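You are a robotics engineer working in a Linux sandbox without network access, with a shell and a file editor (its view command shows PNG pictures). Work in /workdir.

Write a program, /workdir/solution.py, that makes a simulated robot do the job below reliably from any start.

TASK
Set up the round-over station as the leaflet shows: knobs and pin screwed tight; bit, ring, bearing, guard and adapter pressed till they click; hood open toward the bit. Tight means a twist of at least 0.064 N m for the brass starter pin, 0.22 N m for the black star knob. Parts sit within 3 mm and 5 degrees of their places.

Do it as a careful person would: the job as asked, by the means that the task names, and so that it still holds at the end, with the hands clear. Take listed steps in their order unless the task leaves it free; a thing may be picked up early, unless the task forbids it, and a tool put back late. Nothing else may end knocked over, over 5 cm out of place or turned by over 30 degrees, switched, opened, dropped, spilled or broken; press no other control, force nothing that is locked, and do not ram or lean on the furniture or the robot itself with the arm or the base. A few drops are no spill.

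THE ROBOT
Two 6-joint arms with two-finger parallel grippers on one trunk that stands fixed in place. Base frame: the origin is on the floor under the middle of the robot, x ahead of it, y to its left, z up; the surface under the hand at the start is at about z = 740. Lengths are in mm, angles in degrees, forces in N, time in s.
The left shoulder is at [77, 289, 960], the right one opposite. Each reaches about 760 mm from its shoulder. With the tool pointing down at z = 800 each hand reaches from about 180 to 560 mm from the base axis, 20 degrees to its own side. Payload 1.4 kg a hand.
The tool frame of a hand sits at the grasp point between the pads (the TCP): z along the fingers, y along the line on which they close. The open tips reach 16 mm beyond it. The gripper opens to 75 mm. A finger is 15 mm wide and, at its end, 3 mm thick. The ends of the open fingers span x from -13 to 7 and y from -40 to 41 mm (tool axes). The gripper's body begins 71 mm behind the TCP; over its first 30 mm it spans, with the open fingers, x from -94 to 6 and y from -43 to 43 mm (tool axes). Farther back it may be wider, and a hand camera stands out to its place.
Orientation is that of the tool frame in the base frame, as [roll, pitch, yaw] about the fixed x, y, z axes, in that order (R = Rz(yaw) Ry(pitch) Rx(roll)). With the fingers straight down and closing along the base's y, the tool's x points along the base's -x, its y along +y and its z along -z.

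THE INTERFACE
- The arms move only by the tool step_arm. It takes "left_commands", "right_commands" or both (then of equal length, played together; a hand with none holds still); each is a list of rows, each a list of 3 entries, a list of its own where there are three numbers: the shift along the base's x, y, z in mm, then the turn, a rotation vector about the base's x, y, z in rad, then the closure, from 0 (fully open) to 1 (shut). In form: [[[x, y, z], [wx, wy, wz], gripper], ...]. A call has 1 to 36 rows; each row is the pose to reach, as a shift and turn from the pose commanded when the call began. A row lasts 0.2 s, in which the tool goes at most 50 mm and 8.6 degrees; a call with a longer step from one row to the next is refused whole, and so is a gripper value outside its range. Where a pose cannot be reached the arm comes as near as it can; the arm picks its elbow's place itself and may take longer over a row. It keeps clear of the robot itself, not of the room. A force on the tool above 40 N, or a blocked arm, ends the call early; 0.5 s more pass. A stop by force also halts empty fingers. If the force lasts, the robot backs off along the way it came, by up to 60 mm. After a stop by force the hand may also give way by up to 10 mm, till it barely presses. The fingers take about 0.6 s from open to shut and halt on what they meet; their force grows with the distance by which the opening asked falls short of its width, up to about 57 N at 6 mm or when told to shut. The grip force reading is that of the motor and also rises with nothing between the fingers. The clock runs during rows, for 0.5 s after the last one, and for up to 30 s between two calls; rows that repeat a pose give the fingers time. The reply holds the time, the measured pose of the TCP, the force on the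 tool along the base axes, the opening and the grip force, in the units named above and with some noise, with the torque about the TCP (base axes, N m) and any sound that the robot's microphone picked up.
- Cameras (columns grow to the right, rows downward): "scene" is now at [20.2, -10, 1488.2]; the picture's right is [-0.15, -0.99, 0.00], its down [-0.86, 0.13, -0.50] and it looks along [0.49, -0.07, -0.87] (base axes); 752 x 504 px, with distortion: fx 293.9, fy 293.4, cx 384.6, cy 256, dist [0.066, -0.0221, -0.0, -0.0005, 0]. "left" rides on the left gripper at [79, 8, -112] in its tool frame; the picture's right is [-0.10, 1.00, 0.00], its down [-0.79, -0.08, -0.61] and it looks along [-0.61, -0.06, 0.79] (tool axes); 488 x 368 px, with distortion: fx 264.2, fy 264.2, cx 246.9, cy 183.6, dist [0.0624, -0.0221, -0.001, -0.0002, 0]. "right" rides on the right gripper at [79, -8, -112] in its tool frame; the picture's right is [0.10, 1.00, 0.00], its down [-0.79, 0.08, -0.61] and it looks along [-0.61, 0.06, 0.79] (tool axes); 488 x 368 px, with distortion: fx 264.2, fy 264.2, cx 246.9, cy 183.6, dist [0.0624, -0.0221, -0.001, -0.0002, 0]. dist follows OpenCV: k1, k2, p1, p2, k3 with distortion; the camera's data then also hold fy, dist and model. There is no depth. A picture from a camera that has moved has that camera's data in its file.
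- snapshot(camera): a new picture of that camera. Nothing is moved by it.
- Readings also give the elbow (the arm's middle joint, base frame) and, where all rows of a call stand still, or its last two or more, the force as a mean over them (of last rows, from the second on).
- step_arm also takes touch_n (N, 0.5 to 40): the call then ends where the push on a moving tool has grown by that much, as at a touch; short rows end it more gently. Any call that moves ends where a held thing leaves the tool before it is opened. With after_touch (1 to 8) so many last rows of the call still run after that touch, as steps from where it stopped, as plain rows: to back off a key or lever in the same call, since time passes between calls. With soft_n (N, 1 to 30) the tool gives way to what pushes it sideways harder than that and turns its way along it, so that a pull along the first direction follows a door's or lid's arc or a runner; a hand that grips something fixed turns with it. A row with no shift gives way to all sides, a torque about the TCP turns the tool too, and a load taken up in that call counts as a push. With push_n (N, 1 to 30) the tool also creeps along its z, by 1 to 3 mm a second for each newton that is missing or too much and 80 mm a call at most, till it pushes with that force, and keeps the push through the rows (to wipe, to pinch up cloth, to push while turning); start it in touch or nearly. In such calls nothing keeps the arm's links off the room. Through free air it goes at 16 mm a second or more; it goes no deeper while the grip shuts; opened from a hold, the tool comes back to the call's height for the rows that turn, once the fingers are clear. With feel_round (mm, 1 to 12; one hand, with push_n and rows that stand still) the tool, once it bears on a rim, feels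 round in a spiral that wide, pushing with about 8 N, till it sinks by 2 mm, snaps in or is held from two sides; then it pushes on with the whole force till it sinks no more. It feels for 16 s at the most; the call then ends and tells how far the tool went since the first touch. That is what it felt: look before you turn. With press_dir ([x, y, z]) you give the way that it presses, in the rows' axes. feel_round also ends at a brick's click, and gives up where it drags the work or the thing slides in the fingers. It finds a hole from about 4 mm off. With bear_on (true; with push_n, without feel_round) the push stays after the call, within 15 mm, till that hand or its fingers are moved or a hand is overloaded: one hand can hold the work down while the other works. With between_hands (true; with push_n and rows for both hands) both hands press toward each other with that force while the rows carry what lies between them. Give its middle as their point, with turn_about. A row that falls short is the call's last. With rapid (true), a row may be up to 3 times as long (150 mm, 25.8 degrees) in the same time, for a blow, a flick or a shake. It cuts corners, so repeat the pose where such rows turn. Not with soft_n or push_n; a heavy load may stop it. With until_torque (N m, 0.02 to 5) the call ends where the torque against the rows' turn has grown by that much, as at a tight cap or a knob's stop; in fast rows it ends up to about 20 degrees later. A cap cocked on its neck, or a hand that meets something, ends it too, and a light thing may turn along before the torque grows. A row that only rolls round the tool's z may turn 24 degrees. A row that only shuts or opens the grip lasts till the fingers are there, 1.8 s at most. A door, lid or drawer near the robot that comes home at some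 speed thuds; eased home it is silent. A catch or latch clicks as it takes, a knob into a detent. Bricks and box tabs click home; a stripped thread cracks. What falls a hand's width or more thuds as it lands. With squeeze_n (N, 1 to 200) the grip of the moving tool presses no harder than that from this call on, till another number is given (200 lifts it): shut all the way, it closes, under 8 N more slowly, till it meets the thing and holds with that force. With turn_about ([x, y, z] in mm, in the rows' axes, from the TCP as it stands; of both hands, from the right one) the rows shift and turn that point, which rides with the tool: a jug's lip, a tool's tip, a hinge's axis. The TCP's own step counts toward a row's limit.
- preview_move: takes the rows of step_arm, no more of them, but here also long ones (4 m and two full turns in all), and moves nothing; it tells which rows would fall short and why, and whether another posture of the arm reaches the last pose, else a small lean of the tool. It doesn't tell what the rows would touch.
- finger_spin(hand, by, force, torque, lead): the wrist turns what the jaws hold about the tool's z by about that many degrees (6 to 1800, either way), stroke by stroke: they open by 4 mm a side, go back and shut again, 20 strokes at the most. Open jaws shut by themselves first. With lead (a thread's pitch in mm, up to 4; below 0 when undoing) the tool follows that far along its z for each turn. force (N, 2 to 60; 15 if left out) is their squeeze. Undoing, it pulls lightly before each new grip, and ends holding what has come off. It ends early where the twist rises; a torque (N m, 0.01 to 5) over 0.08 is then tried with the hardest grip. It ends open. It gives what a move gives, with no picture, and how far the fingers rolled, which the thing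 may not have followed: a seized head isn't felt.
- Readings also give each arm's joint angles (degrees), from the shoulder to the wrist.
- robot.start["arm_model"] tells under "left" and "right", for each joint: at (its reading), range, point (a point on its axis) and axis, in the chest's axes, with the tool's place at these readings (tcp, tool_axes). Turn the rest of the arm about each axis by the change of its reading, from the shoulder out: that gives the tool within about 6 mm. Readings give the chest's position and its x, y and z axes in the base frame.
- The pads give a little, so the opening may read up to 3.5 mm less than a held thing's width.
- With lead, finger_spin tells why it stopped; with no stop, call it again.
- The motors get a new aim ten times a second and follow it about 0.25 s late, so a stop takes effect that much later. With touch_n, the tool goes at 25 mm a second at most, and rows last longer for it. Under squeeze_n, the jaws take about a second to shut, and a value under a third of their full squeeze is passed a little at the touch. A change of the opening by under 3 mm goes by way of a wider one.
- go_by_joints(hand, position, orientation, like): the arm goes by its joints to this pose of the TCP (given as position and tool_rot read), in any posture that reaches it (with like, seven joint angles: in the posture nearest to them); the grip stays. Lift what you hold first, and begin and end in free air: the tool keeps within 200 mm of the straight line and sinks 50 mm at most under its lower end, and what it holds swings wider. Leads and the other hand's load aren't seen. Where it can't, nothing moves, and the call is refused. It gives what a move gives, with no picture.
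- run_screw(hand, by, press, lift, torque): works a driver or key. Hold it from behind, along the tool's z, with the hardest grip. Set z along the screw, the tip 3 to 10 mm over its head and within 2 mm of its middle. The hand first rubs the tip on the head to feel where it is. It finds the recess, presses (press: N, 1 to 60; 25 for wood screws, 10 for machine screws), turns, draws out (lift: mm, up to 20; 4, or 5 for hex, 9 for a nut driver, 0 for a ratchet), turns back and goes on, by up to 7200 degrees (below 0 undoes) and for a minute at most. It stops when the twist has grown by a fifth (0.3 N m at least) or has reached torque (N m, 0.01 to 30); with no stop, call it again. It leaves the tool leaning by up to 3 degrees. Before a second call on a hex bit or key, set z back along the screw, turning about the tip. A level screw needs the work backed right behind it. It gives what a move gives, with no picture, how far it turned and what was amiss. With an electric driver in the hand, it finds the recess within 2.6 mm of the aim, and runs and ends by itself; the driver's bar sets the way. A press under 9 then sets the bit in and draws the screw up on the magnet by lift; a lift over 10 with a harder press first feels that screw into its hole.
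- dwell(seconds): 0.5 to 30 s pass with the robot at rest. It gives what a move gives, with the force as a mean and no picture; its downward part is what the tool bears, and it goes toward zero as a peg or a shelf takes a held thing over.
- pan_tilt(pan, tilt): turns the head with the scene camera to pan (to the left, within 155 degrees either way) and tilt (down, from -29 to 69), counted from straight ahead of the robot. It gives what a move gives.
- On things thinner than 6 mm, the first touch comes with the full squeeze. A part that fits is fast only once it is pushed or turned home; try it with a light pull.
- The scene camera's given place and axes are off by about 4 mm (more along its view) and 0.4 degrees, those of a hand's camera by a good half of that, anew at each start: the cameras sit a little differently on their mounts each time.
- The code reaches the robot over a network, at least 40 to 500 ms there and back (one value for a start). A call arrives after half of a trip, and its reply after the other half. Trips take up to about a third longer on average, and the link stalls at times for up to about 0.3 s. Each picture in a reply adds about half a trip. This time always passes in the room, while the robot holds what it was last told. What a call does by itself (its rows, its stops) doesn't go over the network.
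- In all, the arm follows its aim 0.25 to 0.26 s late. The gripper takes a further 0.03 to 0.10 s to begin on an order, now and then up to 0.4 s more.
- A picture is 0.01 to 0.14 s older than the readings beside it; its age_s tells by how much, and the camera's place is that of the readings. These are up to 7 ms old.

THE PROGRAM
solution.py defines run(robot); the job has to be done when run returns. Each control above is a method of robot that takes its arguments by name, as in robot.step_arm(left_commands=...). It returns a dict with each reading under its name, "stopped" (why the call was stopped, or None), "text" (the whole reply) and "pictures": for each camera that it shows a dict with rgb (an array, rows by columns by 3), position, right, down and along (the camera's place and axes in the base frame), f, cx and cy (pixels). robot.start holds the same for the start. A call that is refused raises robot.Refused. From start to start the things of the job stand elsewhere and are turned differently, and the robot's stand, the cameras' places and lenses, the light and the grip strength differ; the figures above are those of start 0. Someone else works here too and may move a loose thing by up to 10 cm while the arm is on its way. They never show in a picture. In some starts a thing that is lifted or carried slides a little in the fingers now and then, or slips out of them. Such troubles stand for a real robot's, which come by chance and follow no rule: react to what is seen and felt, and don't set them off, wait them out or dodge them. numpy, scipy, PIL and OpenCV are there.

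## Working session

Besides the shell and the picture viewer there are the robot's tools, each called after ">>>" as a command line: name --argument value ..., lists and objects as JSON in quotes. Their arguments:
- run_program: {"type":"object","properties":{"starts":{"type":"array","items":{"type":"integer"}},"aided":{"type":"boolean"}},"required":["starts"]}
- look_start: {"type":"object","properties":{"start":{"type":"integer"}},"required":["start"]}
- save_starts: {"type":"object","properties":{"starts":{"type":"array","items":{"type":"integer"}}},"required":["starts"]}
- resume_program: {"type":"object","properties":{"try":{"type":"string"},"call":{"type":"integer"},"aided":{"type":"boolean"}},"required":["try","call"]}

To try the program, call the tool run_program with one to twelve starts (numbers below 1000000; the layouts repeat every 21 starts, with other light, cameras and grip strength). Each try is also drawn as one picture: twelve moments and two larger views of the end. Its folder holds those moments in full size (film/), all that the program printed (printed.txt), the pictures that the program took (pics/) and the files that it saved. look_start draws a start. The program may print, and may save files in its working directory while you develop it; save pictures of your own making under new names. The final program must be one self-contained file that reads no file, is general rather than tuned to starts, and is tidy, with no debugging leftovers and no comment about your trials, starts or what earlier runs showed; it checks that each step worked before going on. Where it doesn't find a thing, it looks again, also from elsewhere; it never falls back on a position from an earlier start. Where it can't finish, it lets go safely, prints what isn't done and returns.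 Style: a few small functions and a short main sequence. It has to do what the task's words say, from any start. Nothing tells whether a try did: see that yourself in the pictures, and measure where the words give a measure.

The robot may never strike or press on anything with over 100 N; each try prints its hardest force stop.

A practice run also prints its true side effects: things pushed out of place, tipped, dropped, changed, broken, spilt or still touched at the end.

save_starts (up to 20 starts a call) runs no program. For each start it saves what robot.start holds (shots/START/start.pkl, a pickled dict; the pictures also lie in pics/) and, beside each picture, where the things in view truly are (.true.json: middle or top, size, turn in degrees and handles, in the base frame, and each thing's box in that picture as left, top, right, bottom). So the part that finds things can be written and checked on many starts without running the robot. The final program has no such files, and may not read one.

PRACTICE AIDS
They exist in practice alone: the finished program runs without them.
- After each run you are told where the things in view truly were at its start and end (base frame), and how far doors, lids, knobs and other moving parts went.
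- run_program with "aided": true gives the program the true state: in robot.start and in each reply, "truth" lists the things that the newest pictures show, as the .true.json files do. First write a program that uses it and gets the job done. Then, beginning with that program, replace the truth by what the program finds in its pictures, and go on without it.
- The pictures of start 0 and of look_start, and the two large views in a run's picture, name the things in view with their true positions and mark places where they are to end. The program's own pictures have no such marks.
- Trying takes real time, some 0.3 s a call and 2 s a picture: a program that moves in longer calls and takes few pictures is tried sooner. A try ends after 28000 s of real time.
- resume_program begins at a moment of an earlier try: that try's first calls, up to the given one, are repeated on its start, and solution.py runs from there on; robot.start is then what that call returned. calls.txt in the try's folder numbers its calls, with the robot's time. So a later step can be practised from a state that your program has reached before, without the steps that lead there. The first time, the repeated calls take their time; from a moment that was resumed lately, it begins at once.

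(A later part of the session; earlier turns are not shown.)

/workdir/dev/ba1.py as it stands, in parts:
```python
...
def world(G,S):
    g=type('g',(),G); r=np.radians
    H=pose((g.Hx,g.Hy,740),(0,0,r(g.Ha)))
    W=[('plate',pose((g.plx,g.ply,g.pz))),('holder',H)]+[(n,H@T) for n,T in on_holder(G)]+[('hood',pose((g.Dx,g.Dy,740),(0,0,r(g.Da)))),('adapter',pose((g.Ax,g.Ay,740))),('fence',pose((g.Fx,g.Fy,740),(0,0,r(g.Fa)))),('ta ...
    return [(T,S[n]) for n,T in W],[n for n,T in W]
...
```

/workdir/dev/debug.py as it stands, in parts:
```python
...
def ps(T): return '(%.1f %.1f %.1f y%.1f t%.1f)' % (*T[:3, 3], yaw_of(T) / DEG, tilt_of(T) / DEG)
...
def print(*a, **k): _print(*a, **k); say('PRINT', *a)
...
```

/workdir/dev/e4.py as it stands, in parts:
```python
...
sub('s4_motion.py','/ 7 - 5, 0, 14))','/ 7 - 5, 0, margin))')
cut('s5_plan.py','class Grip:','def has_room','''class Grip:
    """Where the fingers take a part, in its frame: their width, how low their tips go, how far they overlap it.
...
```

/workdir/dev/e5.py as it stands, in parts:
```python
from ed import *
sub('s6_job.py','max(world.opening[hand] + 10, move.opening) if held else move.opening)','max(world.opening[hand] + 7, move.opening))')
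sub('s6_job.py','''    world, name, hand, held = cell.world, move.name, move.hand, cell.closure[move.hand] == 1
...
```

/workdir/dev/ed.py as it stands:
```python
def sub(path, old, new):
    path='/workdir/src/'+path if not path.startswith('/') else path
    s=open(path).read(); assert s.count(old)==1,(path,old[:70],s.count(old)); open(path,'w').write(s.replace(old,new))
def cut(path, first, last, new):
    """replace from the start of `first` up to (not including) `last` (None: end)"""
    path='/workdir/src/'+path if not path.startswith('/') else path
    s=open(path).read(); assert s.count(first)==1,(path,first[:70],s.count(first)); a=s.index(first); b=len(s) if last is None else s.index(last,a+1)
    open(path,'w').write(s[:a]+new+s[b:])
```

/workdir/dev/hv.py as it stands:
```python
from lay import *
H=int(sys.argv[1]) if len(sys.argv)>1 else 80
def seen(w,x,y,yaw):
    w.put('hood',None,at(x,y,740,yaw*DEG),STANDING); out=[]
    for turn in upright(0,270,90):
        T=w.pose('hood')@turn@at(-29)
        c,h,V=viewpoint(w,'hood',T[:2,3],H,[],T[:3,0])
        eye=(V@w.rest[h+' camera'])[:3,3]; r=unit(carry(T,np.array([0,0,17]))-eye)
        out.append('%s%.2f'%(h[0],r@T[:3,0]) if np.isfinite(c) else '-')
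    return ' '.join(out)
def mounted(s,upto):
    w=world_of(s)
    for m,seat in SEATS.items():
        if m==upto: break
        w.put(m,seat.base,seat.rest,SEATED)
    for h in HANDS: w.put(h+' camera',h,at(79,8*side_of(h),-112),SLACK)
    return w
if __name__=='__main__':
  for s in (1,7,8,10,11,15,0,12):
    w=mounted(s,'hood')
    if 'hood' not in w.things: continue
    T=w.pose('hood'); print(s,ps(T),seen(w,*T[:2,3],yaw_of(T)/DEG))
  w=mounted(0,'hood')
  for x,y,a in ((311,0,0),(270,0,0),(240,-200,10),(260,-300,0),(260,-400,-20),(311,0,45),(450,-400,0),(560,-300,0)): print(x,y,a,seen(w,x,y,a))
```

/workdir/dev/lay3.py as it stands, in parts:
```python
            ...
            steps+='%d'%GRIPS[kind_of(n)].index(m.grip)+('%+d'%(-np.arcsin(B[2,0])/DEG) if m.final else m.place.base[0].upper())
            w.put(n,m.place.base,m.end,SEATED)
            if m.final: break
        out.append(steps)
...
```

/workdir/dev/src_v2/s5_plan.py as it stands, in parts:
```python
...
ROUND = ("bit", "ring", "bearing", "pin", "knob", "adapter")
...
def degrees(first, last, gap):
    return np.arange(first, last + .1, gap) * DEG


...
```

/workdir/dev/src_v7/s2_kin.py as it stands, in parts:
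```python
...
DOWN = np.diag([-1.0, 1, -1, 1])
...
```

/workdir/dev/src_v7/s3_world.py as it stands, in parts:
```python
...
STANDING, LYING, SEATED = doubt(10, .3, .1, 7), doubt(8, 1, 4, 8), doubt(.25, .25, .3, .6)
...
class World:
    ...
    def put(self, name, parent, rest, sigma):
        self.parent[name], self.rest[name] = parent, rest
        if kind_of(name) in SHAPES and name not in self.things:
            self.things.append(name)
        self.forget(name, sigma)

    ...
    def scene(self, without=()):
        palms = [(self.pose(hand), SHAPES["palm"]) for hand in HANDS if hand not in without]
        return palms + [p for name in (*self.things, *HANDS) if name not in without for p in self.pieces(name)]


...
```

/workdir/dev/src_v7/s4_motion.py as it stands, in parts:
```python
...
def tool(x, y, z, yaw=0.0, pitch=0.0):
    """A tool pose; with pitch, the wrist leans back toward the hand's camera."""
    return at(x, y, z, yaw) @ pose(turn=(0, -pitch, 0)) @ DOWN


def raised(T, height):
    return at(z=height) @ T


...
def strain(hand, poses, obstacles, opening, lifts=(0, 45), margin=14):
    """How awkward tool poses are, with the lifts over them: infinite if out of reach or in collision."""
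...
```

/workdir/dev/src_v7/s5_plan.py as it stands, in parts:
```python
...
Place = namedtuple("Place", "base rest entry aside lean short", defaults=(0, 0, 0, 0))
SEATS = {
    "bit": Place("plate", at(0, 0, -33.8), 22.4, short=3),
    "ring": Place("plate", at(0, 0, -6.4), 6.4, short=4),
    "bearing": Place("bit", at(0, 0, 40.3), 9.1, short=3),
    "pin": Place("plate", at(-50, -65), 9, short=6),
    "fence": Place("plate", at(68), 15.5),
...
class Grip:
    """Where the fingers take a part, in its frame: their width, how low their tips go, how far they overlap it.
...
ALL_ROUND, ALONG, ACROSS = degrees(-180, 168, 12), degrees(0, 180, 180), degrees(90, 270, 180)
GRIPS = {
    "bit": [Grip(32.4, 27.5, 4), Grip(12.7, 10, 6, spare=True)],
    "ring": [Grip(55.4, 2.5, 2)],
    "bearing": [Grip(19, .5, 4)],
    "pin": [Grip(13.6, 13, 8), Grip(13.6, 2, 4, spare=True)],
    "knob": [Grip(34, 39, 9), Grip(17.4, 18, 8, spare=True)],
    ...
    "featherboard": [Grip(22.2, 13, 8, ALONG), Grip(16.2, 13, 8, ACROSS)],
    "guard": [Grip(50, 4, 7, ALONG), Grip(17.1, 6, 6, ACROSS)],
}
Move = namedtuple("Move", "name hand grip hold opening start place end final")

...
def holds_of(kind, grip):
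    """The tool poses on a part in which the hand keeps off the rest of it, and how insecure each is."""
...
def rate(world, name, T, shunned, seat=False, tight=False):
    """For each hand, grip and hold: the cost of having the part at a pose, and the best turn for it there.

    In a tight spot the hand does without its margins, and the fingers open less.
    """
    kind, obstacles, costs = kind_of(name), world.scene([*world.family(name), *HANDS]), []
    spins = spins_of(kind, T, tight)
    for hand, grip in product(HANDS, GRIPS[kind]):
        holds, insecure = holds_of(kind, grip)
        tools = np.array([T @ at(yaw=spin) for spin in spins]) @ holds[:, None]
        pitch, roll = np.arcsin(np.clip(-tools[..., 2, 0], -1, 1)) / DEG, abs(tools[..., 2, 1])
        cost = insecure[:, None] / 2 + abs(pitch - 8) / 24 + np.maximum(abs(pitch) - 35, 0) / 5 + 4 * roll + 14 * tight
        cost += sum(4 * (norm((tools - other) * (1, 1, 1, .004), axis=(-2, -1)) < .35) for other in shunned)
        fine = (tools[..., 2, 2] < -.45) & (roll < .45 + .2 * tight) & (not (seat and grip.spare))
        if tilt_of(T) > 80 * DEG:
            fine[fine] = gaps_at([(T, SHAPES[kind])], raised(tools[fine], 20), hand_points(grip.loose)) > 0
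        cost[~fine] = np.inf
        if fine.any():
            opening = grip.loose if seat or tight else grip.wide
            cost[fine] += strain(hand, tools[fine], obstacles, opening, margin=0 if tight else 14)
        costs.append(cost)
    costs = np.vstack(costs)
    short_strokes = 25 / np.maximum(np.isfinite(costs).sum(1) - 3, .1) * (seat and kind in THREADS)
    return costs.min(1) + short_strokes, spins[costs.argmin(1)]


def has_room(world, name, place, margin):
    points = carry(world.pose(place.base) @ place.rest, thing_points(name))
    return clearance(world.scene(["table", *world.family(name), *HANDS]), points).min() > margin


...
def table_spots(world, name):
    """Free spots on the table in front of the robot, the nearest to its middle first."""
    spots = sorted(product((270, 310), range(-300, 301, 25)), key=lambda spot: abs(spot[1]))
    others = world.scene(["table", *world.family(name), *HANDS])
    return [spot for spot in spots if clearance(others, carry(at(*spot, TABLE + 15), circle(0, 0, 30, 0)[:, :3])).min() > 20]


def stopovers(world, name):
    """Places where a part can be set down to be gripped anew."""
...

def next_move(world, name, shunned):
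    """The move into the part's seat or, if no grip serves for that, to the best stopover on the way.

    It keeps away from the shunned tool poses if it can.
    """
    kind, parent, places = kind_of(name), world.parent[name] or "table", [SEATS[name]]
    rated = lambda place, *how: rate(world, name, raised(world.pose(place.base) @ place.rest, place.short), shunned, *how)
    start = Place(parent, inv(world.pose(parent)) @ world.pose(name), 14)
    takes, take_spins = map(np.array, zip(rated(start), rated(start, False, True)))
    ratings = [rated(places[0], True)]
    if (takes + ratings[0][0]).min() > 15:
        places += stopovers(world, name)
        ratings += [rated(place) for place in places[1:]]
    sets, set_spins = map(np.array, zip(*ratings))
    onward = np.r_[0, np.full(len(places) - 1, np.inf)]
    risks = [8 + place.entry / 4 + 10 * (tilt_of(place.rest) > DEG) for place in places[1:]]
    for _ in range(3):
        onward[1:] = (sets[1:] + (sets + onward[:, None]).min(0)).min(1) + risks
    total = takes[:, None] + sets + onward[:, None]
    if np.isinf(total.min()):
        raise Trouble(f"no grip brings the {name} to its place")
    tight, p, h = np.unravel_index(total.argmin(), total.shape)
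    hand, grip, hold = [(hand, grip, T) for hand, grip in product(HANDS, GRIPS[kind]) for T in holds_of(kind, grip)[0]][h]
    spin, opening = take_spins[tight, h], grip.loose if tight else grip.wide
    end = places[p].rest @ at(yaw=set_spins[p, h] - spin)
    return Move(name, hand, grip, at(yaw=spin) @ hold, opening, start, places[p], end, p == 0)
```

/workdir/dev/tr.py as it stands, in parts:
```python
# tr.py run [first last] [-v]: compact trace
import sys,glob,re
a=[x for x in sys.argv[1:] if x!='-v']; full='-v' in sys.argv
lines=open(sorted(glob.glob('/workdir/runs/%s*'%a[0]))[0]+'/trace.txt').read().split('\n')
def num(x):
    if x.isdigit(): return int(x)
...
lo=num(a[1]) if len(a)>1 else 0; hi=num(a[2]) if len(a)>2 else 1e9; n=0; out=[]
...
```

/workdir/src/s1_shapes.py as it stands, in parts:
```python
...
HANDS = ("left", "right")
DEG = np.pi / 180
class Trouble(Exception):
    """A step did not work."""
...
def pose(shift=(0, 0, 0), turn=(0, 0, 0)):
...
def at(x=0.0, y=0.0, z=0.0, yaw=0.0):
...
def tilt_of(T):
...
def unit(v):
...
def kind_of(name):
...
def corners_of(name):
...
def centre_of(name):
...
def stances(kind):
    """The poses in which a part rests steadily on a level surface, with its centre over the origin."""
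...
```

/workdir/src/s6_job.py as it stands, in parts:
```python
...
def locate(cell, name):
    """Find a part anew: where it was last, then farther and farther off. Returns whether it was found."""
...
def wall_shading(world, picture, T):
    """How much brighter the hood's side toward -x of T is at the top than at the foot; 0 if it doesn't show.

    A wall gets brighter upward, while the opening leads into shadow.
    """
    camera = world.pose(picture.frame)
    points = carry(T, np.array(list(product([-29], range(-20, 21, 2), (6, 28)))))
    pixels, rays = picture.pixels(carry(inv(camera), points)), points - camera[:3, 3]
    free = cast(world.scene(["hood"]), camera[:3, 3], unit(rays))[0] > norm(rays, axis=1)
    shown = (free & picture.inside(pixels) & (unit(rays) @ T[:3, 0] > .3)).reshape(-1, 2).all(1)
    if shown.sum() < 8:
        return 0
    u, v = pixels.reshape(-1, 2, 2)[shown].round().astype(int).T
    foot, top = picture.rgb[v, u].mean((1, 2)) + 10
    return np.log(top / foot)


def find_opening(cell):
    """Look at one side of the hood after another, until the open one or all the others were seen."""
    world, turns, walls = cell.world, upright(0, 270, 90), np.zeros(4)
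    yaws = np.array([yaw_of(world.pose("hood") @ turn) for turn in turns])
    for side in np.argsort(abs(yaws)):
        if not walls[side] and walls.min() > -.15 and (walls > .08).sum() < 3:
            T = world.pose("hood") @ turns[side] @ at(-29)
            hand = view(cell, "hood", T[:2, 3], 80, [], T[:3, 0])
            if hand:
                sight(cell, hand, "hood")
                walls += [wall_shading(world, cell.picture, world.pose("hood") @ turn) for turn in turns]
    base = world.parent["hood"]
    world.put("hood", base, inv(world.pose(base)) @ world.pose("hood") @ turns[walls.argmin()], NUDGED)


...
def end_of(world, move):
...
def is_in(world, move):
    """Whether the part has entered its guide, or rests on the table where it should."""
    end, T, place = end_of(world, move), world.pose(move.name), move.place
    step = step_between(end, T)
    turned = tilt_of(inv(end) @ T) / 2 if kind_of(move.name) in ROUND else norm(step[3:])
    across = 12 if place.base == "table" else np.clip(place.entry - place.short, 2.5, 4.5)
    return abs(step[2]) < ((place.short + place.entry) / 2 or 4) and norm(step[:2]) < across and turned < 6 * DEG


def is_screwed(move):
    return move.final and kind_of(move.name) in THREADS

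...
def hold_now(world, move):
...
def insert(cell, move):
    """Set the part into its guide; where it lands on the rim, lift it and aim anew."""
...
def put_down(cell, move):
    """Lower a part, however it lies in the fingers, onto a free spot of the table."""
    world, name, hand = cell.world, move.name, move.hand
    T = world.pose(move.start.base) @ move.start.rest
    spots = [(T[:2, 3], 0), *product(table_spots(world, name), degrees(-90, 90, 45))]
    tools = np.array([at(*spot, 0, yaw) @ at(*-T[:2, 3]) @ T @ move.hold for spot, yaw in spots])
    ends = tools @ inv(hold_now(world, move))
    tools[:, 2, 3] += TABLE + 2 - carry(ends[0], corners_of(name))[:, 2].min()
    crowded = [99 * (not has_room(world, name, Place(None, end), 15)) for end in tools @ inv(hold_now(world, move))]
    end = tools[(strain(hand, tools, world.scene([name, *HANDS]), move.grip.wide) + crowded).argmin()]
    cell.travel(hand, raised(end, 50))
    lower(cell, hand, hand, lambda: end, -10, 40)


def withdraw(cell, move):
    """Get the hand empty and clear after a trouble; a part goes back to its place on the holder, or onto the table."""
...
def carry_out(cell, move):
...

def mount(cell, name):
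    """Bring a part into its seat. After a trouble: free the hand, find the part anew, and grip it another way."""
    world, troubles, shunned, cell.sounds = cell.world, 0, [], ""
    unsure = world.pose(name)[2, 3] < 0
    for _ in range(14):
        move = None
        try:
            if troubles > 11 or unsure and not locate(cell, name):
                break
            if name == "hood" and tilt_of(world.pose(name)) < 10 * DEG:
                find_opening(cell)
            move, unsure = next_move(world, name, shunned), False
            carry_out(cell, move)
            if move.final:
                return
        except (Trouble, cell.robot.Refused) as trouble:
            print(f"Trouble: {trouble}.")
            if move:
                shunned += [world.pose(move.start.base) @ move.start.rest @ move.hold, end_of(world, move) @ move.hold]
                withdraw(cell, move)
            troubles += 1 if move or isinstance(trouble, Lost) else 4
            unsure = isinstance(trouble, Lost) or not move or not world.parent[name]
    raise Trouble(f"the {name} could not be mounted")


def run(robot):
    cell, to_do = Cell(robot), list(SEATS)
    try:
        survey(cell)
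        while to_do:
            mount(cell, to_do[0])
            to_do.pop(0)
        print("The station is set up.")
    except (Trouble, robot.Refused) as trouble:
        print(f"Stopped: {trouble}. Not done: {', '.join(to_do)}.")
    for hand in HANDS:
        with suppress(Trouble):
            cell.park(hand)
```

```bash
cd /workdir/dev; python3 - <<'E'
from ed import *
sub('s6_job.py','''(unit(rays) @ T[:3, 0] > .3)''','''(unit(rays) @ T[:3, 0] > .16)''')
sub('s6_job.py','''T[:2, 3], 80, [], T[:3, 0])''','''T[:2, 3], 120, [], T[:3, 0])''')
sub('s6_job.py','''    across = 12 if place.base == "table" else np.clip(place.entry - place.short, 2.5, 4.5)
    return abs(step[2]) < ((place.short + place.entry) / 2 or 4) and norm(step[:2]) < across and turned < 6 * DEG
''','''    across = 12 if place.base == "table" else np.clip(place.entry - place.short, 2.5, 4.5)
    depth = (place.short + place.entry) / 2 or 4
    if place is SEATS["ring"] and norm(step[:2]) < .9:
        depth = place.entry + 2.5  # the fingertips may keep it up; its bevel will lead it in
    return abs(step[2]) < depth and norm(step[:2]) < across and turned < 6 * DEG
''')
sub('s6_job.py','''    """Lower a part, however it lies in the fingers, onto a free spot of the table."""''','''    """Lower a part, however it lies in the fingers, onto the table: where it came from, or on a free spot."""''')
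sub('s6_job.py','''    crowded = [99 * (not has_room(world, name, Place(None, end), 15)) for end in tools @ inv(hold_now(world, move))]
    end = tools[(strain(hand, tools, world.scene([name, *HANDS]), move.grip.wide) + crowded).argmin()]
''','''    costs = strain(hand, tools, world.scene([name, *HANDS]), move.opening)
    for i, end in enumerate(tools @ inv(hold_now(world, move))):
        costs[i] += 99 * (not has_room(world, name, Place(None, end), 15 if i else 0)) + 10 * (i > 0)
    end = tools[costs.argmin()]
''')
E
grep -n "ends = tools" -A3 ../src/s6_job.py; cat > /tmp/t.py <<'E'
import sys; sys.path.insert(0,'/workdir/dev')
from lib import *
for k in ('bit','ring','bearing','pin','knob','fence','hood','adapter','featherboard','guard'):
    print(k,[np.round(T[2,:3],2).tolist() for T in stances(k)], centre_of(k))
E
python3 /tmp/t.py
```

```text
339:    ends = tools @ inv(hold_now(world, move))
340-    tools[:, 2, 3] += TABLE + 2 - carry(ends[0], corners_of(name))[:, 2].min()
341-    costs = strain(hand, tools, world.scene([name, *HANDS]), move.opening)
342-    for i, end in enumerate(tools @ inv(hold_now(world, move))):
bit [[0.92, 0.16, 0.36], [0.49, -0.58, -0.65], [-0.0, 0.0, 1.0]] [ 0.   0.  25.8]
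ring [[0.0, 0.0, 1.0]] [0.  0.  3.3]
bearing [[0.0, 0.0, 1.0], [-0.99, 0.11, 0.0]] [0.  0.  3.8]
pin [[-0.99, -0.14, -0.02], [-0.0, 0.0, -1.0]] [ 0.  0. 14.]
knob [[-0.8, -0.58, 0.14], [-0.0, 0.0, -1.0], [0.0, 0.0, 1.0]] [ 0.   0.  34.4]
fence [[0.0, 0.0, 1.0], [1.0, 0.0, 0.0], [-0.59, 0.0, -0.81]] [-37.5  -0.   19.8]
hood [[-1.0, 0.0, 0.0], [0.0, 0.0, 1.0], [-0.8, -0.06, -0.6], [-0.0, 0.0, -1.0], [0.0, 1.0, 0.0], [0.0, -1.0, 0.0], [0.0, -0.81, -0.58], [0.0, 0.81, -0.58], [1.0, 0.0, 0.0], [0.84, 0.0, -0.54]] [ 5.3  0.  25.2]
adapter [[0.0, 0.0, 1.0], [-1.0, 0.06, 0.0], [-0.0, 0.0, -1.0]] [ 0.   0.  16.2]
featherboard [[1.0, 0.0, 0.0], [-0.84, 0.0, 0.54], [0.0, -1.0, 0.0], [0.0, 1.0, 0.0]] [-7.8  0.2  0.3]
guard [[0.3, 0.0, -0.95], [-0.31, 0.0, 0.95], [-0.0, 0.0, -1.0], [-1.0, 0.0, 0.0], [0.0, 1.0, -0.01], [0.0, -1.0, -0.01]] [-16.6   0.    4.5]
```

```bash
cd /workdir/dev; python3 - <<'E'
from ed import *
cut('s5_plan.py','def next_move(world, name, shunned):',None,'''def righted(world, move, spot):
    """The cost of setting a part down as upright as the move's hold allows, and that move. The part will tip over."""
    name, table = move.name, world.pose("table")
    ends = [tool(0, 0, 0, *pair) for pair in product(degrees(-90, 90, 30), degrees(-60, 60, 12))] @ inv(move.hold)
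    ends[:, :3, 3] = (*spot, 0) - ends[:, :3, :3] @ centre_of(name)
    ends[:, 2, 3] = -(corners_of(name) @ ends[:, 2, :3].T).min(0)
    costs = strain(move.hand, table @ ends @ move.hold, world.scene([name, *HANDS]), move.grip.wide)
    costs += np.arccos(np.clip(ends[:, 2, 2], -1, 1)) / (3 * DEG)
    place = Place("table", ends[costs.argmin()])
    return costs.min() if has_room(world, name, place, 10) else np.inf, move._replace(place=place, end=place.rest)


def next_move(world, name, shunned):
    """The move into the part's seat or, if no grip serves for that, to the best stopover on the way.

    It keeps away from the shunned tool poses if it can.
    """
    kind, parent, places = kind_of(name), world.parent[name] or "table", [SEATS[name]]
    rated = lambda place, *how: rate(world, name, raised(world.pose(place.base) @ place.rest, place.short), shunned, *how)
    start = Place(parent, inv(world.pose(parent)) @ world.pose(name), 14)
    takes, take_spins = map(np.array, zip(rated(start), rated(start, False, True)))
    holds = [(hand, grip, T) for hand, grip in product(HANDS, GRIPS[kind]) for T in holds_of(kind, grip)[0]]
    moves = [Move(name, hand, grip, at(yaw=take_spins[tight, h]) @ T, grip.loose if tight else grip.wide, start)
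             for h, ((hand, grip, T), tight) in enumerate(zip(holds, takes.argmin(0)))]
    takes, take_spins = takes.min(0), np.choose(takes.argmin(0), take_spins)
    ratings = [rated(places[0], True)]
    if (takes + ratings[0][0]).min() > 15:
        places += stopovers(world, name)
        ratings += [rated(place) for place in places[1:]]
    sets, set_spins = map(np.array, zip(*ratings))
    onward = np.r_[0, np.full(len(places) - 1, np.inf)]
    risks = [8 + place.entry / 4 + 10 * (tilt_of(place.rest) > DEG) for place in places[1:]]
    for _ in range(3):
        onward[1:] = (sets[1:] + (sets + onward[:, None]).min(0)).min(1) + risks
    total = takes + sets + onward[:, None]
    p, h = np.unravel_index(total.argmin(), total.shape)
    if np.isfinite(total[p, h]):
        return moves[h]._replace(place=places[p], end=places[p].rest @ at(yaw=set_spins[p, h] - take_spins[h]), final=p == 0)
    last_resorts = [(takes[h], *righted(world, moves[h], spot))
                    for spot in table_spots(world, name)[:1] for h in np.flatnonzero(np.isfinite(takes))]
    take, cost, move = min(last_resorts, key=lambda resort: resort[0] + resort[1], default=(0, np.inf, None))
    if np.isinf(cost):
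        raise Trouble(f"no grip brings the {name} to its place")
    return move
''')
sub('s5_plan.py','''Move = namedtuple("Move", "name hand grip hold opening start place end final")''','''Move = namedtuple("Move", "name hand grip hold opening start place end final", defaults=(None, None, False))''')
s=open('lay3.py').read()
s=s.replace('''            w.put(n,m.place.base,m.end,SEATED)
''','''            end=m.end
            if not m.final and m.place.base=='table' and kind_of(n) not in ROUND:
                S=max(stances(kind_of(n)),key=lambda S:S[2,:3]@end[2,:3]-.01*S[2,3]); a=np.arccos(min(1,S[2,:3]@end[2,:3]))/DEG
                if a>2:
                    steps+='(t%d>%d)'%(tilt_of(end)/DEG,[S is x for x in stances(kind_of(n))].index(True)); R=Rotation.align_vectors([(0,0,1)],[end[:3,:3]@S[2,:3]])[0]
                    end=pose((*end[:2,3],S[2,3]),(R*Rotation.from_matrix(end[:3,:3])).as_rotvec())
            w.put(n,m.place.base,end,SEATED)
''')
open('lay3.py','w').write(s)
E
(timeout 550 python3 lay3.py right_featherboard 5 1 [0,1] > /tmp/a.txt 2>&1 &  timeout 550 python3 lay3.py guard 4 1 [0,2] > /tmp/b.txt 2>&1; wait); cat /tmp/a.txt /tmp/b.txt
```

```text
right featherboard 0 [1.0, 0.0, 0.0] X(2:594,-16,779 y2) X(12:614,128,779 y36) 0T(t57>0)0T(t12>1)0+45 0T(t4>1)0+45 0T(t51>0)0T(t12>1)0+45 11s
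right featherboard 1 [-0.8, 0.0, 0.5] 0T0+35 X(12:613,94,779 y2) X(1:576,55,739 y98) X(5:566,76,779 y-143) 0F1+29 7s
guard 0 [0.3, 0.0, -1.0] 0T(t59>1)0+14 0T(t70>1)0+29 X(12:498,268,757 y-40) X(8:419,75,779 y83) 11s
guard 2 [-0.0, 0.0, -1.0] 0T(t70>1)0+14 X(12:513,253,757 y-73) X(12:498,268,757 y-40) X(8:419,75,779 y83) 9s
```

```bash
cd /workdir/dev; python3 - <<'E'
from ed import *
sub('s5_plan.py','''    "guard": [Grip(50, 4, 7, ALONG), Grip(17.1, 6, 6, ACROSS)],''','''    "guard": [Grip(50, 4, 7, ALONG), Grip(17.1, 6, 6, ACROSS), Grip(50, 1, 6, ALONG, spare=True)],''')
E
cat > /tmp/t.py <<'E'
import sys; sys.path.insert(0,'/workdir/dev')
from hv import *
for s in (0,1,2,12):
    w=mounted(s,'bearing'); n='bearing'
    w.put(n,'bit',SEATS[n].rest@pose((0,0,7.6),(np.pi,0,0)),SEATED); steps=''; t=time.time()
    for k in range(4):
        try: m=next_move(w,n,[])
        except Trouble: steps+='X'; break
        A,B=w.pose(n)@m.hold,w.pose(m.place.base)@m.end@m.hold
        steps+=' %s %s > %s part t%d |'%(m.hand[0],ps(A@DOWN),ps(B@DOWN),tilt_of(m.end)/DEG)
        w.put(n,m.place.base,m.end,SEATED)
        if m.final: break
    print(s,steps,'%.0fs'%(time.time()-t))
E
(timeout 550 python3 /tmp/t.py > /tmp/a.txt 2>&1 &  timeout 550 python3 lay3.py guard 4 1 [0,2] > /tmp/b.txt 2>&1; wait); cat /tmp/a.txt /tmp/b.txt
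```

```text
0  l (432.0 -33.6 798.4 y-156.0 t50.0) > (270.9 8.3 758.4 y-96.2 t40.0) part t90 | r (268.7 -11.7 758.4 y83.8 t40.0) > (432.0 -26.4 801.9 y156.0 t50.0) part t0 | 9s
1  l (431.4 -131.8 798.4 y-168.0 t50.0) > (306.6 -117.4 758.4 y-66.2 t40.0) part t90 | r (310.7 -126.6 761.8 y-66.2 t5.0) > (309.3 -123.4 761.8 y113.8 t5.0) part t90 | r (305.5 -114.7 760.2 y113.8 t35.0) > (429.4 -130.0 801.3 y-0.0 t55.0) part t0 | 10s
2  l (482.0 -83.6 798.4 y-156.0 t50.0) > (306.6 -67.4 758.4 y-66.2 t40.0) part t90 | r (315.1 -86.5 759.0 y-66.2 t45.0) > (480.9 -81.9 802.7 y12.0 t45.0) part t0 | 9s
12  r (482.0 23.6 798.4 y156.0 t50.0) > (309.1 16.7 758.4 y83.8 t40.0) part t90 | l (311.3 36.7 758.4 y-96.2 t40.0) > (482.0 16.4 801.9 y-156.0 t50.0) part t0 | 7s
guard 0 [0.3, 0.0, -1.0] 0T(t59>1)0+14 0T(t70>1)0+29 2T(t70>1)0+25 X(8:419,75,779 y83) 16s
guard 2 [-0.0, 0.0, -1.0] 2T(t80>0)2T(t59>1)0+14 2T(t80>0)2T(t70>1)0+25 2T(t90>0)2T(t59>1)0+25 X(8:419,75,779 y83) 42s
```

```bash
cd /workdir/dev; python3 tr.py 026_start129 715 760 | cut -c1-150 | grep -v jaws; python3 tr.py 026_start139 100 130 | cut -c1-150 | grep -v jaws
```

```text
#716 v [2.0 -1.8 -0.4|-0.2 -0.3 -0.1] [-2 0 0]
#719 look plate 0.87 guard 0.87 (537.2 205.9 810.5 y-20.2 t1.8) <520 209 810 y-21 t0>
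#719 insert
#721 look plate 0.84 guard 0.88 (453.8 -24.3 864.5 y0.3 t0.6) <433 -28 864 y0 t1>
#722 v [-1.2 0.5 19.4|0.1 0.3 -0.1] [1 -1 0]
#723 look plate 0.86 guard 0.90 (455.3 -25.5 849.8 y0.3 t0.2) <435 -29 849 y0 t1>
#735 v [0.8 0.2 3.2|0.2 0.1 0.3] [0 0 0]
#736 look plate 0.85 guard 0.85 (456.9 -26.3 834.0 y0.8 t0.2) <436 -30 833 y0 t2>
#736 press
#737 ! heard snap
#737 push 8 (454.4 -26.5 848.1 y0.4 t20.4) [0 0 7] <0.08 0.44 0.02>
#737 let_go
#738 ! heard pop
#738 leave
#740 look plate 0.86 guard 0.90 (456.4 -26.2 831.3 y0.6 t0.2) <437 -30 830 y0 t0>
#740 PRINT Trouble: the guard does not sit fast in its place.
#740 withdraw
#742 MOVE guard right (449.3 -26.4 852.2 y0.4 t35.0) > fence True (448.9 -26.1 850.8 y0.4 t35.1)
#747 look plate 0.85 guard 0.91 (456.3 -26.3 831.3 y0.5 t0.2) <437 -30 830 y0 t0>
#748 v [0.6 1.1 23.0|0.2 0.1 -0.0] [0 0 1]
#749 look plate 0.85 guard 0.84 (456.4 -26.3 831.3 y0.6 t0.3) <437 -30 830 y0 t0>
#751 v [0.5 0.2 0.4|0.1 0.0 -0.2] [0 0 1]
#752 ! heard snap
#752 press
#752 let_go
#753 leave
#755 look plate 0.84 guard 0.91 (455.3 -26.4 830.7 y0.2 t0.7) <436 -30 829 y0 t0>
#755 PRINT The station is set up.
#757 END cpu 725

#100 v [-0.4 0.2 18.4|-0.0 -0.2 -0.2] [-1 1 0]
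#101 look plate 0.82 bearing 0.76 (436.1 -34.5 805.3 y-36.5 t0.2) <438 -29 811 y-36 t1>
#106 v [1.5 -1.5 3.3|0.0 -0.1 -0.1] [0 0 1]
#107 look plate 0.79 bearing 0.74 (437.4 -36.2 790.0 y-36.5 t0.1) <440 -30 796 y-37 t1>
#107 press
#108 push 8 (434.1 -33.7 802.5 y-36.4 t15.1) [0 1 8] <0.00 0.01 -0.02>
#109 push 12 (433.8 -33.6 801.6 y-36.4 t15.1) [0 1 12] <0.04 0.03 -0.03>
#110 push 15 (433.7 -33.5 801.1 y-36.4 t15.1) [0 1 15] <0.06 0.03 0.01>
#110 let_go
#111 leave
#113 look plate 0.82 bearing 0.89 (436.4 -35.4 787.5 y-36.5 t2.4) <440 -30 792 y-36 t0>
#113 PRINT Trouble: the bearing does not sit fast in its place.
#113 withdraw
#115 MOVE bearing right (434.0 -35.6 804.9 y-0.7 t7.9) > bit True (432.9 -35.5 804.0 y11.6 t9.8)
#120 look plate 0.80 bearing 0.96 (435.7 -33.1 788.5 y-36.5 t2.8) <440 -30 792 y-36 t0>
#122 v [-0.7 0.2 23.8|-0.2 0.0 0.3] [0 0 1]
#123 look plate 0.79 bearing 0.91 (435.8 -33.0 788.6 y-36.5 t2.4) <440 -30 792 y-36 t0>
#125 v [-0.4 -1.2 0.4|-0.1 0.4 -0.3] [0 0 1]
#126 ! heard snap
#126 press
#126 let_go
#127 leave
#129 look plate 0.81 bearing 0.82 (436.4 -33.2 787.1 y-36.4 t0.4) <440 -30 791 y-35 t0>
#129 MOVE pin left (383.6 248.6 788.4 y-14.8 t19.9) > plate True (382.2 -94.1 810.1 y-48.1 t20.0)
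```

```bash
cd /workdir/runs; for f in 02[3-6]*/trace.txt; do awk -v f=${f%/*} '/checkpoint/{n=$4" "$5} /heard/{h=$0; sub(/.*heard /,"",h); sub(/ \/.*/,"",h); if(h!="snap") s=s" "n":"h} END{print substr(f,10), s}' $f; done | awk 'NF>1' | cut -c1-200
```

```text
108  fence :thud fence :thud
116  guard :pop
124  guard :pop
129  right knob:thud right featherboard:thud guard :pop
135  left knob:thud left featherboard:thud
137  adapter :thud
139  right featherboard:thud
140  left featherboard:thud
142  right knob:thud hood :thud
```

```bash
cd /workdir/dev; python3 - <<'E'
from ed import *
sub('s5_plan.py','''        fine = (tools[..., 2, 2] < -.45) & (roll < .45 + .2 * tight) & (not (seat and grip.spare))''','''        fine = (tools[..., 2, 2] < -.45) & (pitch > -43) & (roll < .45 + .2 * tight) & (not (seat and grip.spare))''')
cut('s6_job.py','def mount(cell, name):','def run(robot):','''def mount(cell, name):
    """Bring a part into its seat. After a trouble: free the hand, find the part anew, and grip it another way."""
    world, troubles, shunned, cell.sounds = cell.world, 0, [], ""
    unsure, fell = world.pose(name)[2, 3] < 0, False
    for _ in range(16):
        move = None
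        try:
            if troubles > 11 or unsure and not locate(cell, name):
                break
            if name == "hood" and tilt_of(world.pose(name)) < 10 * DEG:
                find_opening(cell)
            move, unsure = next_move(world, name, shunned), False
            carry_out(cell, move)
            if move.final:
                return
        except (Trouble, cell.robot.Refused) as trouble:
            print(f"Trouble: {trouble}.")
            if move:
                shunned += [world.pose(move.start.base) @ move.start.rest @ move.hold, end_of(world, move) @ move.hold]
                withdraw(cell, move)
            troubles += 1 if move or isinstance(trouble, Lost) else 4
            unsure = isinstance(trouble, Lost) or not move or not world.parent[name]
            fell = fell or unsure
            if name == "bearing" and fell and not unsure and move.final and is_in(world, move):
                # It looks the same from both sides, but clicks only one way up.
                world.put(name, "bit", move.end @ pose((0, 0, 7.6), (np.pi, 0, 0)), SEATED)
    raise Trouble(f"the {name} could not be mounted")


''')
E
(timeout 550 python3 /tmp/t.py > /tmp/a.txt 2>&1 &  timeout 550 python3 lay.py "(0,1,2,8,12,19)" > /tmp/b.txt 2>&1; wait); cat /tmp/a.txt; cut -c1-420 /tmp/b.txt
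```

```text
0 X 5s
1 X 5s
2 X 4s
12 X 4s
0 bit l p15 -89>-36 | rin l p20 -5>-36 | bea l p15 -65>-48 | pin l p20 55>-48 | fen r p10 4>-11 via table 370,-342 t0 | fen r p-15 -11>-90 | lefkno l p20 1>-12 | rigkno r p35 61>24 | hoo r p15 27>15 | ada r p25 27>36 | rigfea l p40 -83>-90 | leffea l p10 -83>-90 | gua l p20 7>0 22s
1 bit r p30 56>24 | rin l p30 -16>-48 | bea r p15 80>36 | pin r p20 56>12 | fen r p5 -6>-90 | lefkno r p35 62>24 | rigkno r p20 50>-0 | hoo r p10 84>90 | ada r p15 8>24 | rigfea r p50 -4>0 | leffea l p25 -4>0 | gua r p35 -4>0 19s
2 bit l p30 -18>-36 | rin l p30 -30>-36 | bea r p30 54>36 | pin r p40 54>12 | fen r p5 -2>-90 | lefkno l p35 -12>-24 | rigkno r p35 48>12 | hoo r p20 35>15 | ada r p25 1>24 | rigfea l p25 -18>0 via fence -49,92 t0 | rigfea r p30 0>0 | leffea l p30 -18>0 | gua l p40 -18>0 21s
8 bit l p15 -94>-36 | rin l p20 -10>-36 | bea r p15 86>36 | pin r p25 74>36 | fen r p-10 -4>-90 | lefkno l p20 -52>-12 | rigkno r p25 56>12 | hoo r p15 53>45 | ada r p20 96>36 | rigfea l p40 -88>-90 | leffea l p10 -88>-90 | gua l p20 2>0 20s
12 bit l p15 -15>-36 | rin l p20 -3>-36 | bea l p15 -3>-36 | pin l p20 21>-48 | fen r p10 -5>-35 via table 400,-246 t0 | fen l p45 -35>-90 | lefkno l p30 3>-12 | rigkno l p10 -9>-84 via table 270,-0 t0 | rigkno r p35 96>24 | hoo r p35 17>15 | ada r p35 17>36 | rigfea l p40 -3>0 | leffea l p25 -3>0 | gua l p25 -3>0 30s
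19 bit l p10 -2>-36 | rin l p20 -2>-36 | bea l p15 -74>-48 | pin l p20 58>-48 | fen r p10 -7>-7 via table 370,-304 t0 | fen r p-15 -7>-90 | lefkno l p20 -8>-12 | rigkno r p30 52>12 | hoo r p15 66>30 | ada r p20 7>36 | rigfea l p40 -2>0 | leffea l p10 -92>-90 | gua l p20 -2>0 23s
```

```bash
cd /workdir/dev; python3 - <<'E'
from ed import *
sub('s5_plan.py','''        fine = (tools[..., 2, 2] < -.45) & (pitch > -43) & (roll < .45 + .2 * tight) & (not (seat and grip.spare))''','''        fine = (tools[..., 2, 2] < -.45) & (roll < .45 + .2 * tight) & ~(seat & (grip.spare | (pitch < -43)))''')
E
timeout 550 python3 /tmp/t.py; python3 build.py -
```

```text
0  r (432.0 -26.4 798.4 y156.0 t50.0) > (309.1 -33.3 758.4 y83.8 t40.0) part t90 | r (310.2 -23.2 761.8 y83.8 t5.0) > (309.3 -23.4 761.8 y113.8 t5.0) part t90 | r (305.5 -14.7 760.2 y113.8 t35.0) > (430.3 -34.3 801.3 y24.0 t55.0) part t0 | 12s
1  l (431.4 -131.8 798.4 y-168.0 t50.0) > (306.6 -117.4 758.4 y-66.2 t40.0) part t90 | r (310.7 -126.6 761.8 y-66.2 t5.0) > (309.3 -123.4 761.8 y113.8 t5.0) part t90 | r (305.5 -114.7 760.2 y113.8 t35.0) > (429.4 -130.0 801.3 y-0.0 t55.0) part t0 | 13s
2  l (482.0 -83.6 798.4 y-156.0 t50.0) > (306.6 -67.4 758.4 y-66.2 t40.0) part t90 | r (315.1 -86.5 759.0 y-66.2 t45.0) > (480.9 -81.9 802.7 y12.0 t45.0) part t0 | 9s
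12  l (482.0 16.4 798.4 y-156.0 t50.0) > (310.9 33.3 758.4 y-96.2 t40.0) part t90 | l (306.6 15.0 760.5 y-89.4 t32.1) > (479.9 24.5 800.4 y-24.0 t60.0) part t0 | 9s
```

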